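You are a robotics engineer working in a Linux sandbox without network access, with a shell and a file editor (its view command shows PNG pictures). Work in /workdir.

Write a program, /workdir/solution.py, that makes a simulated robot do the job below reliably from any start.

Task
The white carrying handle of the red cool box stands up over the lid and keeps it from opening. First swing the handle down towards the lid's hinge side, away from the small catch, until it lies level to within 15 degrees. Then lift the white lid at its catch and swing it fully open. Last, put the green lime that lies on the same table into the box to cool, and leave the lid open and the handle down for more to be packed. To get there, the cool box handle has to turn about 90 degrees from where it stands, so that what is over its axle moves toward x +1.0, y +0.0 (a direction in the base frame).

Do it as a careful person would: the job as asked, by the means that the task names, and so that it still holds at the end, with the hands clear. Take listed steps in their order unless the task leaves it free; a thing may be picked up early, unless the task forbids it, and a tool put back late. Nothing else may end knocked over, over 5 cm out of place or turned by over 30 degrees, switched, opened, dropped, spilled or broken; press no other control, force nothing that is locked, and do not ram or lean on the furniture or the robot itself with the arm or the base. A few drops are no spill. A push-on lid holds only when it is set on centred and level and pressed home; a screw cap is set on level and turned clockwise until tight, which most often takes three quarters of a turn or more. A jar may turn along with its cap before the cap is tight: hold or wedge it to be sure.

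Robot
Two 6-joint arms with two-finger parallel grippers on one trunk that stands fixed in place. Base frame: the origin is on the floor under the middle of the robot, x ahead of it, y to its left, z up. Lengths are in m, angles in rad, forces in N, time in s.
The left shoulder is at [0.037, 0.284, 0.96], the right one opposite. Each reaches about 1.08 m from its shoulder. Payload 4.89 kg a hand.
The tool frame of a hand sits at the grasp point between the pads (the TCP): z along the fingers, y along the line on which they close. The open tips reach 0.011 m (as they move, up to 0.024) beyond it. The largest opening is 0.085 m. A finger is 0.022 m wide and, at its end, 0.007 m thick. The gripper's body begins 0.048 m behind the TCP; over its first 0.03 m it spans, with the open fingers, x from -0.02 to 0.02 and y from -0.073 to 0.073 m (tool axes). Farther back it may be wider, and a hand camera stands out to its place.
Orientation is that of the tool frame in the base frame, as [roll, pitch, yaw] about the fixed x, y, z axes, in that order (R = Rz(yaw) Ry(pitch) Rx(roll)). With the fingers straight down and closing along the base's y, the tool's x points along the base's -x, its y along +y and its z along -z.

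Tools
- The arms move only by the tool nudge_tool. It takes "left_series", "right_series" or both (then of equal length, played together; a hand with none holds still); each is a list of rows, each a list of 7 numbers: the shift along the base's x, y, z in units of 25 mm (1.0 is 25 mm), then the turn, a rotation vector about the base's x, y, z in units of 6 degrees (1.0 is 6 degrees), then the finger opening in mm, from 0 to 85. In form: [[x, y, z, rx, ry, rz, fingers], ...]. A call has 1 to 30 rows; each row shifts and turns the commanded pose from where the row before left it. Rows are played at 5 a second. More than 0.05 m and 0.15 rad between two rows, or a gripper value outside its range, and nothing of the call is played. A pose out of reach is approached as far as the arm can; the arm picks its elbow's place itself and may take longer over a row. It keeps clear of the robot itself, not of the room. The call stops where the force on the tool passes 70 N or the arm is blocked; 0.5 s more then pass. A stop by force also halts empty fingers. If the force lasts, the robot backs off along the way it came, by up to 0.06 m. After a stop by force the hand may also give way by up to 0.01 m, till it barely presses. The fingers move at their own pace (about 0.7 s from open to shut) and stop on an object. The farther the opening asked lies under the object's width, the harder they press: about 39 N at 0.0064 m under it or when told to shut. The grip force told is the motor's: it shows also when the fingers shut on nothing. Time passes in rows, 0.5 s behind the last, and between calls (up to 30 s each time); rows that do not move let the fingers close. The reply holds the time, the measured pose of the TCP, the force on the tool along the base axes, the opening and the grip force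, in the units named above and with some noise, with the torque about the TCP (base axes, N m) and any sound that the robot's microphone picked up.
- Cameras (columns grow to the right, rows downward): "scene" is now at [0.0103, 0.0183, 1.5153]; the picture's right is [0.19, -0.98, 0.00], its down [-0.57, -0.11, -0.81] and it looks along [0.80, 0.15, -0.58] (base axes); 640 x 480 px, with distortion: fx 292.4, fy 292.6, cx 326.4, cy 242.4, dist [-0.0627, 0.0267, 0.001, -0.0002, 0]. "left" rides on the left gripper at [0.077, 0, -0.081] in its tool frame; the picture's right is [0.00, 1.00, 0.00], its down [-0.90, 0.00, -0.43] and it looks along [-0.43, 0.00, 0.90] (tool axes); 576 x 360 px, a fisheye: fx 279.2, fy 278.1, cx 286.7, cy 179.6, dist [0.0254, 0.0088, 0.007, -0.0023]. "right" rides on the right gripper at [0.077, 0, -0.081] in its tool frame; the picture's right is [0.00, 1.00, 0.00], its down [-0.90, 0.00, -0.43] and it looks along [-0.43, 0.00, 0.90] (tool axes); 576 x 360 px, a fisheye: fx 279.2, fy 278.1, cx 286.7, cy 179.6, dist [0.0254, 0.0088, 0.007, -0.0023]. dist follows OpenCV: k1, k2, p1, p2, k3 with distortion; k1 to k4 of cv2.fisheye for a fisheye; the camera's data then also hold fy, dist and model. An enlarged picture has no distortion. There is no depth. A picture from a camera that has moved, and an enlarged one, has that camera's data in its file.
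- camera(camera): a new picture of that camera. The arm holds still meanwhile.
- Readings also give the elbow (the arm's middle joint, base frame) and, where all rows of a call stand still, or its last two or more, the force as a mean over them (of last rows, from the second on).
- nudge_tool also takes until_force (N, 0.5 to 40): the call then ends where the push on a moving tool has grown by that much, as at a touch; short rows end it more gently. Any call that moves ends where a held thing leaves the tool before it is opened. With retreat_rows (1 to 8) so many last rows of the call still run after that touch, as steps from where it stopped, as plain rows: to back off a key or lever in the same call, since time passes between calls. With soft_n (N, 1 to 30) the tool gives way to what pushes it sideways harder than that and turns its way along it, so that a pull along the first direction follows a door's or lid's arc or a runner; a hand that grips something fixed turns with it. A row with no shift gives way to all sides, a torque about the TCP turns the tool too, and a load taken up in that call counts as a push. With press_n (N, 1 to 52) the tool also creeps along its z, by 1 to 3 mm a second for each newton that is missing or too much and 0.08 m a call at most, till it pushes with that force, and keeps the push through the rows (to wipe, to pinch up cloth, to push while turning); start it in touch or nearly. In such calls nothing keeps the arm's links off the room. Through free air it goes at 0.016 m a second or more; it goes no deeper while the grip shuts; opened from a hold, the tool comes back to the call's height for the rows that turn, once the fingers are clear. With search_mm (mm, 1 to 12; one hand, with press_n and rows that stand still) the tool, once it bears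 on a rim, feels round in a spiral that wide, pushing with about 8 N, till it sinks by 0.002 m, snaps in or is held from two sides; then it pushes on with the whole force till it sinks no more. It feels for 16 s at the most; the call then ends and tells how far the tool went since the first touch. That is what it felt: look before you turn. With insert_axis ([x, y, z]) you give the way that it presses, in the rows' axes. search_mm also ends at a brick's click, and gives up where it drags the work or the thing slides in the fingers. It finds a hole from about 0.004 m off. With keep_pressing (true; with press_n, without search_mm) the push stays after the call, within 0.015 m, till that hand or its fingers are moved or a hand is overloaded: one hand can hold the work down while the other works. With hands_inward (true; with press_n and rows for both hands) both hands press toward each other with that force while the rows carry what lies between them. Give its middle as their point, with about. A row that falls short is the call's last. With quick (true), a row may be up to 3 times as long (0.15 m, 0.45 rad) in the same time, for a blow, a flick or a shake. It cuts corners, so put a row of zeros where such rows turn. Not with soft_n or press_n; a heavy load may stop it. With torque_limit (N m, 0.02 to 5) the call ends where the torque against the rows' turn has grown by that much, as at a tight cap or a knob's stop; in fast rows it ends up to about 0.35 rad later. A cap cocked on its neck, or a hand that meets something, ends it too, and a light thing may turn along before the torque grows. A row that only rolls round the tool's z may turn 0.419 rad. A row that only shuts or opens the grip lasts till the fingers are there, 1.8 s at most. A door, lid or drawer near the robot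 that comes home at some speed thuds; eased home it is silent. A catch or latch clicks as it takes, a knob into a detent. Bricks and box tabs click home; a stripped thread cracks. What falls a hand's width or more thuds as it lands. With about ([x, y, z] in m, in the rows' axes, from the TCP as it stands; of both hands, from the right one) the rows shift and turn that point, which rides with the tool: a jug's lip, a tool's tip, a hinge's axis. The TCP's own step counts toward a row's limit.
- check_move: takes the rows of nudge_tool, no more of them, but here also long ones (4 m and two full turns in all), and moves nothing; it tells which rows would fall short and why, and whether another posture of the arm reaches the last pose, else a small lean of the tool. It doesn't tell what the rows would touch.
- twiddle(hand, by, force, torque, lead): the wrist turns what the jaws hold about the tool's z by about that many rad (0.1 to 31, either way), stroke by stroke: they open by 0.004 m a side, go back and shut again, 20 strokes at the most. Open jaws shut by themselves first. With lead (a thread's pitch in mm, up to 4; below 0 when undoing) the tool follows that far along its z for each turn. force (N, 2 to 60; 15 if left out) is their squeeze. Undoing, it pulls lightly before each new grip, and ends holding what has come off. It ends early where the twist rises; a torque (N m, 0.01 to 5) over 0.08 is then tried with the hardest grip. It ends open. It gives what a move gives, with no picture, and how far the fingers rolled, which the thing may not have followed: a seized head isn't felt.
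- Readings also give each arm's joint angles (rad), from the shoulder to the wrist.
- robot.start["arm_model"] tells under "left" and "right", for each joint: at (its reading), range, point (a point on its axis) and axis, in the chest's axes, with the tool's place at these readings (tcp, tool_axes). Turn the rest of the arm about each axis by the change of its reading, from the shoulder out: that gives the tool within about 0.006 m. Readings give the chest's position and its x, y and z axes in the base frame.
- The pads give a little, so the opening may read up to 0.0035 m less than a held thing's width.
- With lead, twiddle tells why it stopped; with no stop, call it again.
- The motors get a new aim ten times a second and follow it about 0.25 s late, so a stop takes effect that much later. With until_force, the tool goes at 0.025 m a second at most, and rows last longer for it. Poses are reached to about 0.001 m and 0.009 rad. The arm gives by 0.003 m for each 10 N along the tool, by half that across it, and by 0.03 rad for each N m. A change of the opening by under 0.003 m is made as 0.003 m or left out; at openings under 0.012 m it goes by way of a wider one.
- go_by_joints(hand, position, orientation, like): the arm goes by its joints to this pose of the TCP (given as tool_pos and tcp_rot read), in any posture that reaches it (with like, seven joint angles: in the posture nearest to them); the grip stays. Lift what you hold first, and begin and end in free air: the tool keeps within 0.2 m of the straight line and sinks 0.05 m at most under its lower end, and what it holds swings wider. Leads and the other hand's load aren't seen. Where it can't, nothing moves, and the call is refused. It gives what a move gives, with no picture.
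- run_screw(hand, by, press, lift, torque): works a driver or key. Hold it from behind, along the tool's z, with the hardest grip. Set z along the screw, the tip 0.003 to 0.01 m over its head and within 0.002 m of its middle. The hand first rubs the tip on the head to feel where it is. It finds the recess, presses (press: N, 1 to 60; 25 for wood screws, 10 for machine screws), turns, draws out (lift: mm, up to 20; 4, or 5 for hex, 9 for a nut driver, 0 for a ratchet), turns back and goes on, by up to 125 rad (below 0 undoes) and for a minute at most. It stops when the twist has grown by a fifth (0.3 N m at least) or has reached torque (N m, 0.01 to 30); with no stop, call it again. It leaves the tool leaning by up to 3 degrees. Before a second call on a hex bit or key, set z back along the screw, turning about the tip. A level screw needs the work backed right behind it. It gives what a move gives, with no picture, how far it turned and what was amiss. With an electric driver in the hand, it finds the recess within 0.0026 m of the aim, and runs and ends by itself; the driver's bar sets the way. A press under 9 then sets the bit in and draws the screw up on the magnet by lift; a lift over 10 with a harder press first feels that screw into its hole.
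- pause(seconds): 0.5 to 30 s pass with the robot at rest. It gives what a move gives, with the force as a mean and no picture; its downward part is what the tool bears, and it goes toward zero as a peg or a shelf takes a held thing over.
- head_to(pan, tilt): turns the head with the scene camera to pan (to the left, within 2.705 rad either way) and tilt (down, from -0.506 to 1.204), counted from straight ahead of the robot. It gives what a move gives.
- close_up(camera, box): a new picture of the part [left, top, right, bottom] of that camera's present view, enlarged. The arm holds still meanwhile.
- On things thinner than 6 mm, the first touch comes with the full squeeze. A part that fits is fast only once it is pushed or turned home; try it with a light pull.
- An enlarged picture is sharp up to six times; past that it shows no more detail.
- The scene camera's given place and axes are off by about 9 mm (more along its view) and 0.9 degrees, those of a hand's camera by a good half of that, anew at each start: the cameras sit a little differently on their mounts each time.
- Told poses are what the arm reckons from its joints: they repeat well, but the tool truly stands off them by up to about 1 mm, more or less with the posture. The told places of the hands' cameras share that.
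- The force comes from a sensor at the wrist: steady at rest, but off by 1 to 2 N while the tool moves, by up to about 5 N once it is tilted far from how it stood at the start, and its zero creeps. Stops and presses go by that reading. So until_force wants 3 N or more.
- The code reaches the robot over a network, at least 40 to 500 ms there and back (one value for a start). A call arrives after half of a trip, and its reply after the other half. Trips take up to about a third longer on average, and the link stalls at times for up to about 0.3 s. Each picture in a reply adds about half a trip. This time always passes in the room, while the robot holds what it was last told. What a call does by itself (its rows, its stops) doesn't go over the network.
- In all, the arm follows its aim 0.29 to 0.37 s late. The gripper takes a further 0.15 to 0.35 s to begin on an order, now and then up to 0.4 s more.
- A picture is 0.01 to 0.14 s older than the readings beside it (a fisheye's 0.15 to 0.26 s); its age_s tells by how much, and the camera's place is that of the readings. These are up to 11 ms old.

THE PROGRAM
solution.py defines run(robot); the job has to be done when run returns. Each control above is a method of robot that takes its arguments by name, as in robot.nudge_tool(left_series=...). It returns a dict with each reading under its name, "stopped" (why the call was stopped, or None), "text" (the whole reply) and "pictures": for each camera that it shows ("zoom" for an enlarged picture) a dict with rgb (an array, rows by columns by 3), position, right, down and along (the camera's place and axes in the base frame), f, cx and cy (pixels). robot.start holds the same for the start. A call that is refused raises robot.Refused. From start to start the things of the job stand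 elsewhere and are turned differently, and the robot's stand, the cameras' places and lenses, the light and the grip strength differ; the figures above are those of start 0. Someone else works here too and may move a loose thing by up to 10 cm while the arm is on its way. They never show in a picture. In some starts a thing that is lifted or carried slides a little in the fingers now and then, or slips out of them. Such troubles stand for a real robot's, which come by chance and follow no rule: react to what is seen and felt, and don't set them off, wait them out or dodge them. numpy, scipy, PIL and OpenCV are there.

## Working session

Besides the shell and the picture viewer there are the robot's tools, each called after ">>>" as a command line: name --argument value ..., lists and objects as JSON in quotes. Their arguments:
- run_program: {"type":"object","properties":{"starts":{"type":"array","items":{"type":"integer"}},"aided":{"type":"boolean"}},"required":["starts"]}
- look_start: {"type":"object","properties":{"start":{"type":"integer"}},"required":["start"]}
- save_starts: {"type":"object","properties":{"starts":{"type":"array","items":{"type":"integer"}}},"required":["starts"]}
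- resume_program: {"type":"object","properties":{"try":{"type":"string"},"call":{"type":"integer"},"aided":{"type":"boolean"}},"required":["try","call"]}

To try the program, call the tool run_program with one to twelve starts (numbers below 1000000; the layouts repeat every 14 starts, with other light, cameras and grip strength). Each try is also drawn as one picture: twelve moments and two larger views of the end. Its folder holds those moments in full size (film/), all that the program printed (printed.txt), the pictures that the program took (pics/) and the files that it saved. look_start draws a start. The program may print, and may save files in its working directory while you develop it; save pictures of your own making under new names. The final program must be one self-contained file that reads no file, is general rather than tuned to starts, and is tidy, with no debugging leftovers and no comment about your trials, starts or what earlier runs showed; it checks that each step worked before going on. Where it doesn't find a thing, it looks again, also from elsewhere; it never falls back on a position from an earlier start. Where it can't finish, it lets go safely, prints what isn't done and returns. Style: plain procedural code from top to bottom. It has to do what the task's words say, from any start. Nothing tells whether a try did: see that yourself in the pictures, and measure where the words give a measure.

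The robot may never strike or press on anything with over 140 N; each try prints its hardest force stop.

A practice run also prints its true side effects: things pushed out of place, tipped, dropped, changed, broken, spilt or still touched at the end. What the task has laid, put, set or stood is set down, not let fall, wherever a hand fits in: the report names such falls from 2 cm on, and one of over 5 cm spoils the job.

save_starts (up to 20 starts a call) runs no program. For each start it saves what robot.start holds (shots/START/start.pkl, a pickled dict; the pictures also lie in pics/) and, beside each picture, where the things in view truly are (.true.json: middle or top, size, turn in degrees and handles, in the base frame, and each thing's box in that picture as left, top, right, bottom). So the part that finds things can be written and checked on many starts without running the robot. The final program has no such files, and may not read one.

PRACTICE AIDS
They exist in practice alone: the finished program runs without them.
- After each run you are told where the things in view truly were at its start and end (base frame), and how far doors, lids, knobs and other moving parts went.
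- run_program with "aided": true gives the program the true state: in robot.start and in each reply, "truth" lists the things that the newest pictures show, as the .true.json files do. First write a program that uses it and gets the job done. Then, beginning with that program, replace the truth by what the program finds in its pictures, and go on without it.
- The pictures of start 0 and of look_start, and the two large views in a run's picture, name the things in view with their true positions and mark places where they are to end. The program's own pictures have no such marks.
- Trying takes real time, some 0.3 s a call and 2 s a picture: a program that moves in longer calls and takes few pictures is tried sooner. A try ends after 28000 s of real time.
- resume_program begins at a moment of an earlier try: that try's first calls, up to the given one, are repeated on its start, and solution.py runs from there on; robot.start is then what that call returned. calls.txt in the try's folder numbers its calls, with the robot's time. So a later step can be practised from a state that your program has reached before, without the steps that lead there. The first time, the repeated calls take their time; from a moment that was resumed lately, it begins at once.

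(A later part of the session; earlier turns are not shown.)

View /tmp/m.png

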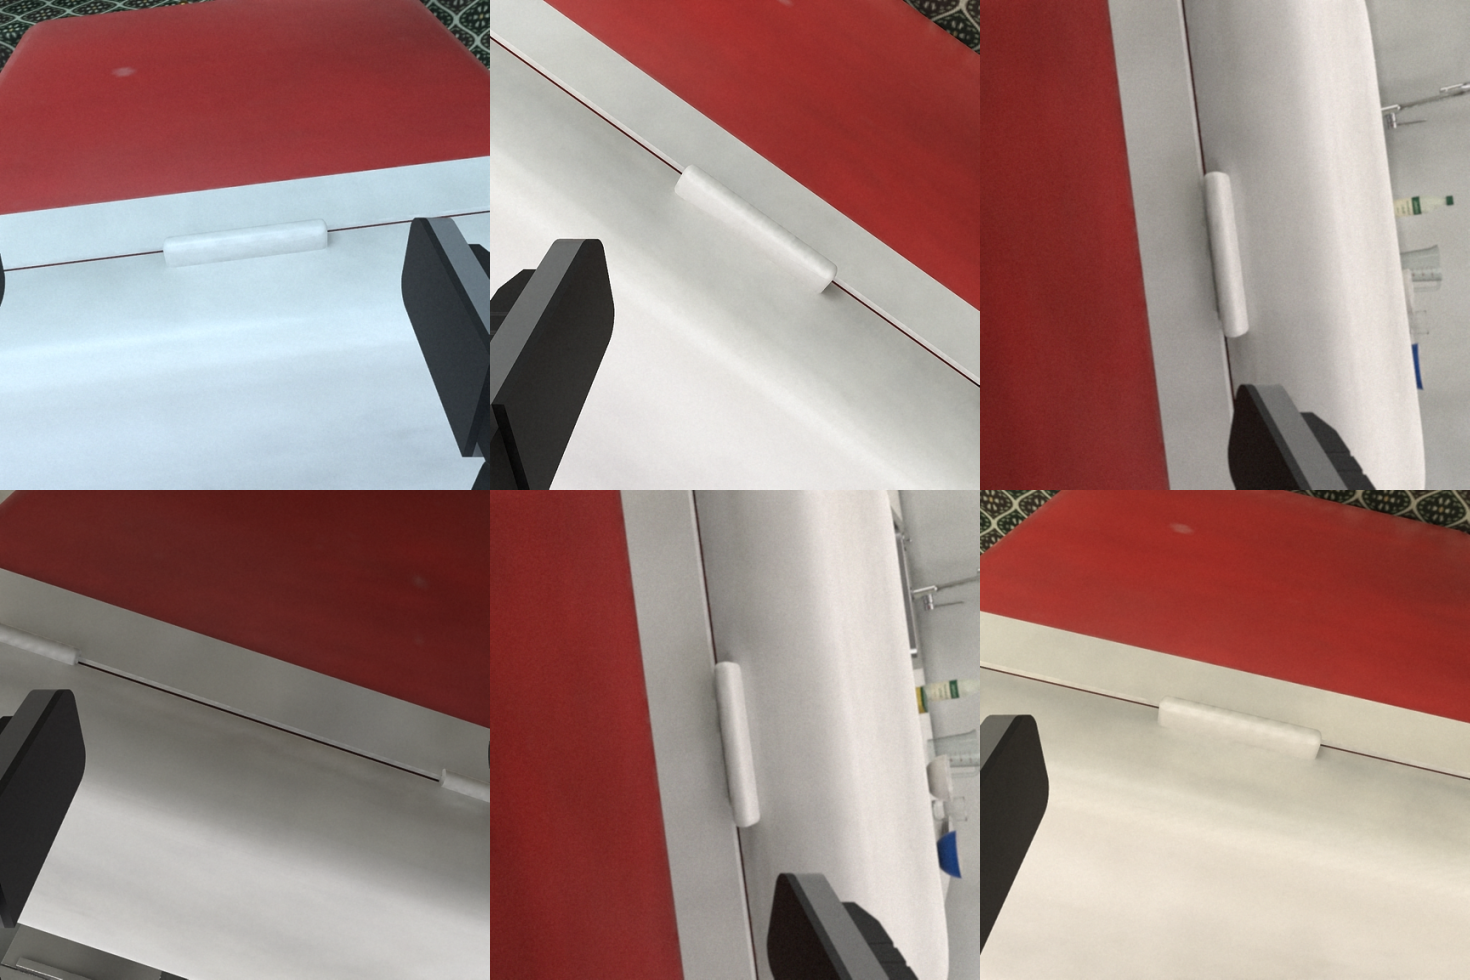

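```bash
cd /workdir/dev; ls; cat build.sh; wc -l p*.py; cat p1_model.py
```

```text
arm.py
brief.sh
build.sh
cam.py
common.py
debug_tail.py
e1.py
e2.py
e3.py
e4.py
e5.py
e6.py
e7.py
ed.py
fit.py
kin.py
mont.py
p1_model.py
p2_io.py
p3_plans.py
p4_steps.py
p5_lime.py
p9_run.py
t_bundle.py
t_caps.py
t_deep.py
t_hull.py
t_lime.py
t_place.py
t_plans.py
t_red.py
t_shape.py
t_vis.py
truth.py
x.sh
#!/bin/bash
cd /workdir/dev
cat p[0-9]_*.py > ../solution.py
[ "$1" = final ] || cat debug_tail.py >> ../solution.py
python3 -c "import ast;ast.parse(open('/workdir/solution.py').read())" && wc -l ../solution.py
  198 p1_model.py
  360 p2_io.py
  146 p3_plans.py
  129 p4_steps.py
  121 p5_lime.py
   19 p9_run.py
  973 total
"""Swing the cool box's handle down, open its lid by the catch and set the lime into the box.

The box's frame has its origin on the table under the box's middle, x from the catch to the
hinge, y along the hinge and z up. A box pose is [x, y, table height, yaw] in the base frame.
"""
import itertools

import cv2
import numpy as np
from scipy.optimize import least_squares
from scipy.spatial.transform import Rotation

X, Y, Z = np.eye(3)
DEG = np.pi / 180
HANDS = ("left", "right")
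CAMERAS = ("scene", "left", "right")

# The left arm (the right one is its mirror image), in m and rad.
SHOULDER = np.array([0.06, 0.42, 0.96])
UPPER_ARM, FOREARM, SIDE_STEP, WRIST_LINK, HAND_LENGTH = 0.425, 0.392, 0.134, 0.1, 0.242
JOINT_LOW = np.array([-2.9, -1.6, 0.25, -1.1, 0.25, -3.0])
JOINT_HIGH = np.array([2.9, 1.9, 2.83, 4.73, 2.88, 3.0])
REST = np.array([-0.3, -0.3, 1.3, 1.0, 1.57, -0.3])
HAND_CAMERA = np.array([0.077, 0.0, -0.081])
HAND_CAMERA_AXES = np.array([[0.0, 1.0, 0.0], [-0.9, 0.0, -0.436], [-0.436, 0.0, 0.9]])
FINGER_HALF, FINGER_THICK = 0.011, 0.007
MOUNT_ERROR = np.array([0.004, 0.004, 0.008] + [0.009] * 3 + ([0.003] * 3 + [0.005] * 3) * 2)

# The cool box and the lime.
HALF_DEPTH, HALF_LENGTH, BAND, RIM, FLOOR = 0.128, 0.185, 0.249, 0.288, 0.027
HINGE = np.array([0.130, 0.0, 0.289])
LID_THICK, LID_OPEN = 0.072, 105 * DEG
CATCH_OUT, CATCH_THICK, FORK_WIDE = 0.014, 0.0105, 0.034
AXLE = np.array([0.0, 0.0, 0.238])
BAR_RADIUS, BAR_HALF_WIDTH, BAR_HALF_THICK, LEG_SIDE, HANDLE_DOWN = 0.185, 0.012, 0.005, 0.198, 96 * DEG
LIME_RADIUS, LIME_DEPTH, LIME_RELEASE, LIME_GRIP, RIM_GAP = 0.0235, 0.008, 0.06, 5.0, 0.004


# ---------------------------------------------------------------- geometry

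def dot(a, b):
    return np.sum(a * b, -1)


def unit(v):
    return v / np.maximum(np.linalg.norm(v, axis=-1, keepdims=True), 1e-9)


def turn(axis, angle):
    """Rotation matrices about an axis, for an angle or an array of angles."""
    vectors = np.multiply.outer(angle, axis)
    return Rotation.from_rotvec(vectors.reshape(-1, 3)).as_matrix().reshape(*vectors.shape[:-1], 3, 3)


def apply(frame, vector):
    return (frame @ np.asarray(vector, float)[..., None])[..., 0]


def frame_of(z, x):
    """The tool frame with this z and with its x as near as can be to the given one."""
    z = unit(z)
    x = unit(x - dot(x, z)[..., None] * z)
    return np.stack([x, np.cross(z, x), z], -1)


def to_base(box, points):
    return box[:3] + np.asarray(points, float) @ turn(Z, box[3]).T


def to_box(box, points):
    return (points - box[:3]) @ turn(Z, box[3])


def swung_back(points, pivot, angle):
    """Points of the box's frame as seen from a part that has swung about a pivot."""
    x, y, z = np.moveaxis(points - pivot, -1, 0)
    c, s = np.cos(angle), np.sin(angle)
    return c * x - s * z, y, s * x + c * z


def corner_distance(a, b):
    return np.hypot(np.maximum(a, 0), np.maximum(b, 0)) + np.minimum(np.maximum(a, b), 0)


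def oblong_distance(x, y, half_x, half_y, radius):
    return corner_distance(np.abs(x) - half_x + radius, np.abs(y) - half_y + radius) - radius


def box_distance(box, points, lid, handle):
    """Distance from points to the walls, the lid and the handle."""
    points = to_box(box, points)
    x, y, z = np.moveaxis(points, -1, 0)
    hollow = oblong_distance(x, y, 0.102, 0.156, 0.02) + 0.03 * np.maximum(RIM - z, 0)
    walls = corner_distance(np.maximum(oblong_distance(x, y, HALF_DEPTH, HALF_LENGTH, 0.03), -hollow), z - RIM)
    x, y, z = swung_back(points, HINGE, lid)
    cover = corner_distance(oblong_distance(x + HINGE[0], y, HALF_DEPTH, HALF_LENGTH, 0.03), np.maximum(-z, z - LID_THICK))
    x, y, z = swung_back(points, AXLE, handle)
    bow = np.abs(oblong_distance(z, y, BAR_RADIUS, LEG_SIDE, 0.03)) - BAR_HALF_THICK
    strap = corner_distance(np.maximum(bow, -z - BAR_HALF_WIDTH), np.abs(x) - BAR_HALF_WIDTH)
    return np.minimum(np.minimum(walls, cover), strap)


# ---------------------------------------------------------------- the arms

def mirror(hand):
    return np.array([1.0, 1.0 if hand == "left" else -1.0, 1.0])


def joints_for(hand, point, frame):
    """Joint angles, elbow up, for tool poses. Out of reach, the elbow's angle comes out as zero."""
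    x, z = frame[..., 0] * mirror(hand), frame[..., 2] * mirror(hand)
    wrist = point * mirror(hand) - HAND_LENGTH * z - SHOULDER
    away = np.maximum(np.hypot(wrist[..., 0], wrist[..., 1]), SIDE_STEP)
    heading = np.arctan2(wrist[..., 1], wrist[..., 0]) + np.arcsin(SIDE_STEP / away)
    out = np.stack([np.cos(heading), np.sin(heading), np.zeros_like(heading)], -1)
    side = np.cross(Z, out)
    link = unit(np.cross(z, side))
    far, high = dot(wrist - WRIST_LINK * link, out), dot(wrist - WRIST_LINK * link, Z)
    elbow = np.arccos(np.clip((far**2 + high**2 - UPPER_ARM**2 - FOREARM**2) / (2 * UPPER_ARM * FOREARM), -1, 1))
    shoulder = np.arctan2(far, high) - np.arctan2(FOREARM * np.sin(elbow), UPPER_ARM + FOREARM * np.cos(elbow))
    bend = (shoulder + elbow + np.arctan2(link[..., 2], dot(link, out)) + 1.3) % (2 * np.pi) - 1.3
    swing = np.arccos(np.clip(-dot(z, side), -1, 1))
    roll = np.arctan2(dot(np.cross(link, x), z), -dot(link, x))
    return np.stack([-heading, shoulder, elbow, bend, swing, roll], -1)


def tip_length(opening):
    return 0.024 - 0.013 * (opening / 0.085) ** 2.6


def arm_at(hand, joints, opening=0.085):
    """The tool's pose and balls (centres, radii) that cover the arm; the last two are the fingertips."""
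    heading, shoulder, elbow, bend, swing, roll = np.moveaxis(joints[..., None], -2, 0)
    out = np.cos(heading) * X - np.sin(heading) * Y
    side = np.cross(Z, out)
    middle = SHOULDER + UPPER_ARM * (np.sin(shoulder) * out + np.cos(shoulder) * Z)
    end = middle + FOREARM * (np.sin(shoulder + elbow) * out + np.cos(shoulder + elbow) * Z) - 0.007 * side
    link = np.cos(shoulder + elbow - bend) * out - np.sin(shoulder + elbow - bend) * Z
    knee = end - (SIDE_STEP - 0.007) * side
    wrist = knee + WRIST_LINK * link
    z = -np.cos(swing) * side - np.sin(swing) * np.cross(link, side)
    x = -np.cos(roll) * link + np.sin(roll) * np.cross(z, link)
    y = np.cross(z, x)
    tool = wrist + HAND_LENGTH * z
    bones = [(SHOULDER - 0.138 * side, middle - 0.138 * side, 0.065, 7), (middle - 0.1 * side, middle - 0.05 * side, 0.06, 2),
             (middle - 0.007 * side, end + 0.024 * (end - middle), 0.061, 16), (end, knee, 0.04, 8), (knee - 0.01 * link, wrist, 0.04, 6),
             (wrist - 0.02 * z, tool - 0.105 * z, 0.04, 8)]
    balls = [(a + t * (b - a), radius) for a, b, radius, count in bones for t in np.linspace(0, 1, count)]
    balls += [(tool + a * x + b * z, radius) for a, b, radius in
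              ((0.092, -0.099, 0.027), (0.06, -0.112, 0.014), (-0.04, -0.09, 0.022), (-0.04, -0.11, 0.022), (0, -0.07, 0.026))]
    for a, b, radius in ((0.056, -0.075, 0.018), (opening / 2 + 0.014, -0.032, 0.017), (opening / 2 + 0.002, 0.006, 0.012)):
        balls += [(tool + sign * a * y + b * z, radius) for sign in (-1, 1)]
    centres = np.stack([ball[0] for ball in balls], -2) * mirror(hand)
    return tool * mirror(hand), frame_of(z * mirror(hand), x * mirror(hand)), centres, np.array([ball[1] for ball in balls])


def joints_now(job, hand):
    return np.delete(job["reading"][hand + "_joint angles"], 2)


def pose_now(job, hand):
    reading = job["reading"]
    return np.array(reading[hand + "_tool_pos"]), Rotation.from_euler("xyz", reading[hand + "_tcp_rot"]).as_matrix()


def other(hand):
    return HANDS[hand == "left"]


def gap_between(centres, radii, more_centres, more_radii):
    squares = dot(centres, centres)[..., :, None] + dot(more_centres, more_centres)[..., None, :]
    squares = squares - 2 * centres @ np.swapaxes(more_centres, -1, -2)
    return np.min(np.sqrt(np.maximum(squares, 0)) - radii[:, None] - more_radii, (-1, -2))


def room(job, hand, joints, opening=0.085, tips=True, lid=None, handle=None):
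    """How far an arm stays from the box, the table and the robot. Negative past a joint's limit."""
    _, _, centres, radii = arm_at(hand, joints, opening)
    if not tips:
        centres, radii = centres[..., :-2, :], radii[:-2]
    lid, handle = job["lid"] if lid is None else lid, job["handle"] if handle is None else handle
    _, _, more_centres, more_radii = arm_at(other(hand), joints_now(job, other(hand)))
    neck = np.linspace([-0.093, 0, 0.8], [-0.06, 0, 1.5], 12)
    body = np.r_[more_centres[::3], neck, [[0, 0, 1.52]]], np.r_[more_radii[::3] + 0.03, np.full(12, 0.05), 0.11]
    gaps = [np.min(box_distance(job["state"][:4], centres, lid, handle) - radii, -1),
            np.min(centres[..., :42, 2] - radii[:42], -1) - job["state"][2] - 0.08,
            np.min(centres[..., 42:54, 2] - radii[42:54], -1) - job["state"][2] - 0.01,
            gap_between(centres[..., 3::2, :], radii[3::2], *body),
            gap_between(centres[..., 42:, :], radii[42:], centres[..., :25:2, :], radii[:25:2]),
            gap_between(centres[..., 25:42:2, :], radii[25:42:2], centres[..., :4, :], radii[:4])]
    limit = np.minimum(joints - JOINT_LOW, JOINT_HIGH - joints).min(-1)
    return np.where(limit < 0, limit - 0.1, np.min(gaps, 0))


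def room_along(job, hand, joints, **how):
    """The room at each pose of paths (last axis but one); a jump of a joint counts as no room."""
    jump = np.abs(np.diff(joints, axis=-2, prepend=joints[..., :1, :])).max(-1) > 0.8
    return np.where(jump, -1, room(job, hand, joints, **how))
```

```bash
cd /workdir/dev; cat p2_io.py
```

```text
# ---------------------------------------------------------------- moving

def rows_for(start, points, frames, openings, pace):
    """Rows of nudge_tool that lead through the poses, at most `pace` metres to a row."""
    (point, frame), rows = start, []
    for next_point, next_frame, opening in zip(points, frames, np.broadcast_to(openings, len(points))):
        shift = next_point - point
        spin = Rotation.from_matrix(next_frame @ frame.T).as_rotvec()
        count = int(np.ceil(max(np.linalg.norm(shift) / pace, np.linalg.norm(spin) / (3.3 * pace), 0.1)))
        rows += [np.r_[shift / count / 0.025, spin / count / (6 * DEG), 1000 * opening].tolist()] * count
        point, frame = next_point, next_frame
    return rows


def follow(job, hand, points, frames, pace=0.02, openings=None, **options):
    """Take the tool through the poses. True if it got to the last one without a stop."""
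    rows = rows_for(pose_now(job, hand), points, frames, job["opening"][hand] if openings is None else openings, pace)
    for first in range(0, len(rows), 30):
        job["reading"] = job["robot"].nudge_tool(**{hand + "_series": rows[first:first + 30]}, **options)
        if job["reading"]["stopped"]:
            return False
    return np.linalg.norm(pose_now(job, hand)[0] - points[-1]) < 0.012


def shift(job, hand, by, pace=0.02, **options):
    point, frame = pose_now(job, hand)
    return follow(job, hand, [point + by], [frame], pace, **options)


def draw_back(job, hand, distance, pace=0.02):
    return shift(job, hand, -distance * pose_now(job, hand)[1][:, 2], pace)


def set_fingers(job, hand, opening):
    job["opening"][hand] = opening
    job["reading"] = job["robot"].nudge_tool(**{hand + "_series": [[0, 0, 0, 0, 0, 0, 1000 * opening]]})
    settle(job)


def settle(job):
    job["reading"] = job["robot"].pause(seconds=0.5)


def route(job, hand, start, goal):
    """A curve of joint angles through free air that dips no lower than its ends, or None."""
    ends = np.array([start, goal])
    wanted = min(0.04, room(job, hand, ends).min() - 0.004)
    lowest = min(arm_at(hand, ends)[2][:, 17:, 2].min() - 0.01, job["state"][2] + 0.36)
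    t = np.linspace(0, 1, 25)[:, None]
    noise = np.random.default_rng(0).normal(size=(120, 1, 6)) * [1, 1, 1, 1, 1, 0.3]
    for spread in (0.0, 0.3, 0.6, 1.0):
        paths = (1 - t) * start + t * goal + 2 * t * (1 - t) * spread * noise[:120 if spread else 1]
        points, _, centres, _ = arm_at(hand, paths)
        clear = (room(job, hand, paths).min(-1) > wanted) & (centres[..., 17:, 2].min((-1, -2)) > lowest)
        if clear.any():
            length = np.linalg.norm(np.diff(points, axis=1), axis=-1).sum(-1) + 0.1 * np.abs(np.diff(paths, axis=1)).sum((1, 2))
            return paths[clear][np.argmin(length[clear])]
    return None


def in_reach(job, hand, points, frames):
    """Whether the robot itself finds the way through these poses open."""
    keep = np.unique(np.linspace(0, len(points) - 1, 30).round().astype(int))
    rows = rows_for(pose_now(job, hand), points[keep], frames[keep], 0.085, 10.0)
    return "fall short" not in job["robot"].check_move(**{hand + "_series": rows})["text"]


def travel(job, hand, goal, pace=0.04):
    """Move an arm through free air to these joint angles. True if it got there."""
    start = joints_now(job, hand)
    if np.abs(goal - start).max() < 0.01:
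        return True
    legs = [route(job, hand, start, goal)]
    if legs[0] is None:
        legs = [route(job, hand, start, REST), route(job, hand, REST, goal)]
    if any(leg is None for leg in legs):
        return False
    joints = np.concatenate([leg[1:] for leg in legs])
    points, frames = arm_at(hand, joints)[:2]
    way = np.cumsum(np.maximum(np.linalg.norm(np.diff(points, axis=0), axis=1), np.abs(np.diff(joints, axis=0)).max(1) / 4))
    keep = np.r_[np.diff(way // (0.8 * pace), prepend=0) > 0, True]
    return in_reach(job, hand, points[keep], frames[keep]) and follow(job, hand, points[keep], frames[keep], pace)


def rest(job, hands=HANDS):
    return all([travel(job, hand, REST) for hand in hands])


# ---------------------------------------------------------------- cameras

def take(job, camera, around=None):
    """A new picture; with points given, an enlarged one of what lies round them."""
    if around is None:
        return dict(job["robot"].camera(camera=camera)["pictures"][camera], camera=camera)
    whole = take(job, camera)
    spots = project(job["state"], whole, around)
    size = np.array(whole["rgb"].shape[1::-1])
    low = np.clip(spots.min(0) - 12, 0, size - 40).astype(int)
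    high = np.clip(spots.max(0) + 12, low + 39, size - 1).astype(int)
    return dict(job["robot"].close_up(camera=camera, box=[*low.tolist(), *high.tolist()])["pictures"]["zoom"], camera=camera)


def viewpoint(state, picture):
    """The camera's place and axes (as rows), put right by what is known of its mount."""
    axes = np.array([picture["right"], picture["down"], picture["along"]], float)
    mount = (state[4:] * MOUNT_ERROR).reshape(3, 6)[CAMERAS.index(picture["camera"])]
    return picture["position"] + mount[:3] @ axes, Rotation.from_rotvec(mount[3:]).as_matrix().T @ axes


def lens(picture):
    matrix = np.array([[picture["f"], 0, picture["cx"]], [0, picture.get("fy", picture["f"]), picture["cy"]], [0, 0, 1.0]])
    return cv2.fisheye if picture.get("model") == "fisheye" else cv2, matrix, np.array(picture.get("dist", np.zeros(5)), float)


def project(state, picture, points):
    eye, axes = viewpoint(state, picture)
    model, matrix, distortion = lens(picture)
    local = (np.reshape(points, (-1, 1, 3)) - eye) @ axes.T
    local[..., 2] = np.maximum(local[..., 2], 0.01)
    return model.projectPoints(local, np.zeros(3), np.zeros(3), matrix, distortion)[0].reshape(-1, 2)


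def sight_lines(picture, spots):
    """Unit directions, in the camera's own axes, of pixels."""
    model, matrix, distortion = lens(picture)
    flat = model.undistortPoints(np.array(spots, float).reshape(-1, 1, 2), matrix, distortion).reshape(-1, 2)
    return unit(np.c_[flat, np.ones(len(flat))])


def behind_arms(job, eye, directions):
    """Which directions from a camera pass through an arm or close by one."""
    balls = [arm_at(hand, joints_now(job, hand), job["reading"][hand + "_gripper_width"])[2:] for hand in HANDS]
    centres, radii = np.concatenate([b[0] for b in balls]) - eye, np.concatenate([b[1] for b in balls])
    away = np.linalg.norm(centres, axis=1)
    radii = radii + 0.03 * away
    centres, radii, away = centres[away > radii + 0.01], radii[away > radii + 0.01], away[away > radii + 0.01]
    return np.any(directions @ centres.T > np.sqrt(away**2 - radii**2), axis=1)


def values_at(job, picture, image, points):
    """An image's values at points of the box's frame; NaN where they are out of view or behind an arm."""
    points = to_base(job["state"], points).reshape(-1, 3)
    spots = project(job["state"], picture, points).astype(np.float32)
    values = cv2.remap(image.astype(np.float32), spots[None, :, 0], spots[None, :, 1], cv2.INTER_LINEAR, borderValue=np.nan)[0]
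    eye = viewpoint(job["state"], picture)[0]
    return np.where(behind_arms(job, eye, unit(points - eye)), np.nan, values)


def look_at(job, target, eyes, hands=HANDS, unlike=None):
    """Bring a hand's camera to one of the eyes, facing the target, and return that hand.

    Earlier eyes are preferred. With `unlike`, the picture's right has to point away from that direction.
    """
    options = []
    for hand in hands:
        along = unit(target - eyes)[:, None]
        right = apply(frame_of(along, Z + 0.1 * X + 0.03 * Y), turn(Z, np.arange(0, 360, 20) * DEG)[..., 0])
        axes = np.stack([right, np.cross(along, right), np.broadcast_to(along, right.shape)], -1)
        frames = axes @ HAND_CAMERA_AXES
        joints = joints_for(hand, eyes[:, None] - apply(frames, HAND_CAMERA), frames)
        cost = np.abs(joints - joints_now(job, hand)) @ [1, 1, 1, 0.5, 0.5, 0.2] + 0.15 * np.arange(len(eyes))[:, None]
        good = room(job, hand, joints) > 0.04
        if unlike is not None:
            good &= right @ unlike < -0.6
        options += [(value, hand, goal) for value, goal in zip(cost[good], joints[good])]
    for _, hand, goal in sorted(options, key=lambda option: option[0])[:40:4]:
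        if rest(job, [other(hand)]) and travel(job, hand, goal):
            settle(job)
            return hand
    return None


def eyes_round(job, target, heading, distance, rises):
    """Base-frame camera places round a point of the box's frame, the ones nearest the heading first."""
    return to_base(job["state"], [target + distance * turn(Z, heading + aside * DEG) @ turn(Y, -rise * DEG) @ X
                                  for aside in (0, -18, 18, -36, 36) for rise in rises])


# ---------------------------------------------------------------- seeing the box

def channels(picture, blur=0.7):
    return np.moveaxis(cv2.GaussianBlur(picture["rgb"].astype(np.float32), (0, 0), blur), -1, 0)


def red_mask(picture):
    r, g, b = channels(picture)
    return ((r - np.maximum(g, b) - 0.7 * np.abs(g - b)) / (r + 25) > 0.33).astype(np.uint8)


def red_outline(job, picture):
    """Sight lines along the outline of the box's red body, where no arm is in the way."""
    square = np.ones((5, 5), np.uint8)
    red = cv2.morphologyEx(red_mask(picture), cv2.MORPH_OPEN, square)
    labels, thickness = cv2.connectedComponents(red)[1], cv2.distanceTransform(red, cv2.DIST_L2, 3)
    body = np.isin(labels, np.unique(labels[thickness > max(0.35 * thickness.max(), 7)])).astype(np.uint8)
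    r, g, b = channels(picture)
    colour, core = r - (g + b) / 2, cv2.erode(body, square).astype(np.float32)
    level = cv2.GaussianBlur(colour * core, (0, 0), 4) / (cv2.GaussianBlur(core, (0, 0), 4) + 1e-6)
    excess = np.where(cv2.dilate(body, square) > 0, colour - np.maximum(level, 30) / 2, -30).astype(np.float32)
    fine = (cv2.resize(excess, None, fx=3, fy=3) > 0).astype(np.uint8)
    loops = [loop[:, 0] for loop in cv2.findContours(fine, cv2.RETR_EXTERNAL, cv2.CHAIN_APPROX_NONE)[0] if len(loop) > 150]
    if not loops:
        return np.zeros((0, 3))
    spots = (np.concatenate(loops) - 1) / 3
    spots = spots[::1 + len(spots) // 160]
    lines = sight_lines(picture, spots)
    eye, axes = viewpoint(job["state"], picture)
    inside = np.all((spots > 4) & (spots < np.array(body.shape[::-1]) - 5), axis=1) & (lines[:, 2] > 0.5)
    return lines[inside & ~behind_arms(job, eye, lines @ axes)]


def ring(half_x, half_y, radius, z):
    t = np.linspace(0, np.pi / 2, 6)
    x, y = half_x - radius + radius * np.cos(t), half_y - radius + radius * np.sin(t)
    return np.concatenate([np.c_[a * x, b * y, np.full(6, z)] for a in (-1, 1) for b in (-1, 1)])


RED_BODY = np.r_[ring(0.1204, 0.1772, 0.0315, -0.002), ring(0.127, 0.184, 0.036, BAND)]
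WHITE_BAND = np.r_[ring(HALF_DEPTH, HALF_LENGTH, 0.033, BAND), ring(HALF_DEPTH, HALF_LENGTH, 0.033, RIM)]


def outside_hull(spots, corners):
    hull = corners[cv2.convexHull(corners.astype(np.float32), returnPoints=False)[:, 0]]
    normals = unit(np.roll(hull, -1, 0) - hull)[:, ::-1] * [1, -1]
    return np.max(spots @ normals.T - dot(hull, normals), axis=1)


def misfit(state, picture, lines):
    """By how many pixels the sight lines miss the outline that the box would show."""
    eye, axes = viewpoint(state, picture)
    facing = frame_of(state[:3] + 0.2 * Z - eye, Z + 0.1 * X + 0.03 * Y)
    seen, body, band = lines @ axes @ facing, (to_base(state, RED_BODY) - eye) @ facing, (to_base(state, WHITE_BAND) - eye) @ facing
    flat = [points[:, :2] / np.maximum(points[:, 2:], 0.02) for points in (seen, body, band)]
    return 290 * np.maximum(seen[:, 2], 0.3) * np.maximum(outside_hull(flat[0], flat[1]), -outside_hull(flat[0], flat[2]))


def robust(misses, scale):
    return scale * np.sign(misses) * np.sqrt(np.log1p((misses / scale) ** 2))


def fit_box(job, pictures, slack=0.0):
    """Update the box's pose and the cameras' mounts. The box may have moved by about `slack` metres.

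    Returns the share of the outline that fits, or None, with nothing changed, if too little is in view.
    """
    views = [(picture, red_outline(job, picture)) for picture in pictures]
    views = [view for view in views if len(view[1]) > 25]
    if not views:
        return None
    prior = job["state"]
    root = np.linalg.cholesky(job["spread"] + np.diag(np.r_[slack, slack, 0, 4 * slack, np.zeros(18)] ** 2))

    def misses(step):
        return np.concatenate([misfit(prior + root @ step, *view) for view in views])

    step = np.zeros(22)
    for scale in (8.0, 1.0):
        fit = least_squares(lambda step: np.r_[step, robust(misses(step), scale) / (1.0 + scale)], step, max_nfev=25)
        step = fit.x
    job["state"], job["spread"] = prior + root @ step, root @ np.linalg.inv(fit.jac.T @ fit.jac) @ root.T
    return np.mean(np.abs(misses(step)) < 2)


def guess_box(job, picture):
    """Place the box by one picture alone, trying every yaw. True if the outline fits."""
    lines = red_outline(job, picture)[::2]
    if len(lines) < 25:
        return False
    eye, axes = viewpoint(job["state"], picture)
    middle = unit(lines.mean(0))
    wall = eye + 0.15 / np.sqrt(np.mean(1 - (lines @ middle) ** 2)) * middle @ axes

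    def misses(box):
        return misfit(np.r_[box, job["state"][4:]], picture, lines)

    fits = []
    for yaw, farther in itertools.product(np.arange(0, 180, 20) * DEG, (0.0, 0.15)):
        box = np.r_[wall + farther * unit(wall - eye) + 0.14 * unit((wall - eye) * [1, 1, 0]) - 0.13 * Z, yaw]
        for scale in (20.0, 2.0):
            fit = least_squares(lambda box: robust(misses(box), scale), box, x_scale=[0.01, 0.01, 0.01, 0.05], max_nfev=15)
            box = fit.x
        fits.append((fit.cost, box))
    box = min(fits, key=lambda fit: fit[0])[1]
    if np.mean(np.abs(misses(box)) < 2) < 0.65:
        return False
    unknown = [0, 1, 3] if job["spread"][2, 2] < 0.01**2 else [0, 1, 2, 3]
    job["state"][unknown] = box[unknown]
    job["spread"][unknown], job["spread"][:, unknown] = 0, 0
    job["spread"][unknown, unknown] = np.array([0.05, 0.05, 0.05, 0.2])[unknown] ** 2
    return True


def catch_shows(job, camera):
    """Whether the catch hides the middle of the dark seam under the lid on the box's -x side."""
    y, z = np.meshgrid(np.arange(-0.09, 0.091, 0.002), RIM + np.arange(-0.012, 0.0121, 0.0004))
    strip = np.stack([np.full_like(y, -HALF_DEPTH), y, z], -1)
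    picture = take(job, camera, around=to_base(job["state"], strip))
    grey = values_at(job, picture, picture["rgb"].mean(-1), strip).reshape(y.shape)
    darkness = np.max(np.minimum(grey[:-12], grey[12:]) - grey[6:-6], axis=0)
    middle, sides = darkness[np.abs(y[0]) < 0.024], darkness[np.abs(y[0]) > 0.046]
    if np.isnan(middle).mean() > 0.5 or np.isnan(sides).mean() > 0.7:
        return False
    job["debug"] = (np.nanmedian(sides), np.nanmedian(middle))
    return np.nanmedian(sides) > 8 and np.nanmedian(middle) < 0.5 * np.nanmedian(sides)


def handle_lies_level(job, picture):
    """Whether the handle's white leg lies level across the red wall on the hinge's side, and there alone."""
    side = np.sign(to_box(job["state"], picture["position"])[1])
    leg = np.linspace([0, side * LEG_SIDE, 0.05], [0, side * LEG_SIDE, 0.095], 12)
    back, front = (values_at(job, picture, red_mask(picture), AXLE + leg @ turn(Y, angle).T) for angle in (HANDLE_DOWN, -HANDLE_DOWN))
    job["debug"] = (back, front)
    return np.mean(back < 0.5) > 0.7 and np.mean(front > 0.5) > 0.5


def rim_shows(job, picture):
    """Whether the red rim, which the lid covers when it is down, is in view."""
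    corners = ring(0.117, 0.174, 0.028, RIM)
    rim = np.concatenate([(1 - t) * corners + t * corners * flip for flip in ([1, -1, 1], [-1, 1, 1]) for t in (0.1, 0.3)])
    rim = rim[np.abs(oblong_distance(rim[:, 0], rim[:, 1], 0.117, 0.174, 0.028)) < 0.003]
    red = values_at(job, picture, cv2.dilate(red_mask(picture), np.ones((5, 5), np.uint8)), rim)
    job["debug"] = (np.sum(red > 0.5), np.sum(red <= 0.5), len(red))
    return np.sum(red > 0.5) > max(8, np.sum(red <= 0.5))


# ---------------------------------------------------------------- seeing the lime

def see_lime(job, picture, height, near=None):
    """The middle and the long axis' heading of a lime-sized, round, yellow-green thing at this height, or None."""
    hue, saturation, value = np.moveaxis(cv2.cvtColor(cv2.GaussianBlur(picture["rgb"], (0, 0), 1.0), cv2.COLOR_RGB2HSV), -1, 0)
    eye, axes = viewpoint(job["state"], picture)
    found = []
    for least in (90, 115, 140):
        mask = ((hue > 24) & (hue < 50) & (saturation > least) & (value > 45)).astype(np.uint8)
        mask = cv2.morphologyEx(mask, cv2.MORPH_OPEN, np.ones((5, 5), np.uint8))
        for loop in cv2.findContours(mask, cv2.RETR_EXTERNAL, cv2.CHAIN_APPROX_NONE)[0]:
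            if cv2.contourArea(loop) < 50:
                continue
            lines = sight_lines(picture, loop) @ axes
            facing = frame_of(lines.mean(0), X + 0.1 * Y)
            local = lines @ facing
            flat = (local[:, :2] / local[:, 2:]).astype(np.float32)
            hull = cv2.convexHull(flat)
            (x, y), widths, angle = cv2.fitEllipse(hull * 1000) if len(hull) > 4 else ((0, 0), (1, 1), 0)
            line = unit(facing @ [x / 1000, y / 1000, 1])
            if line[2] > -0.2:
                continue
            away = (height - eye[2]) / line[2]
            middle, size = eye + away * line, np.sort(widths) / 1000 * away
            filled = cv2.contourArea(flat) * away**2 / max(np.pi / 4 * size[0] * size[1], 1e-9)
            odd = abs(size[0] - 0.047) / 0.012 + max(size[1] - 0.06, 0.047 - size[1], 0) / 0.012 + abs(filled - 1) / 0.2
            if odd < 1.3 and np.hypot(*middle[:2]) < 1.25 and (near is None or np.linalg.norm(middle - near) < 0.15):
                long = facing @ [-np.sin(angle * DEG), np.cos(angle * DEG), 0]
                long = long - line * long[2] / line[2]
                inner = cv2.drawContours(np.zeros_like(mask), [loop], -1, 1, -1) > 0
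                found.append((odd - np.median(saturation[inner]) / 40 + least / 100, middle, np.arctan2(long[1], long[0]), size, odd))
    job["debug"] = [(np.round(f[0], 2), f[1].round(3), f[3].round(3), round(f[4], 2)) for f in found]
    return min(found, key=lambda thing: thing[0])[1:3] if found else None
```

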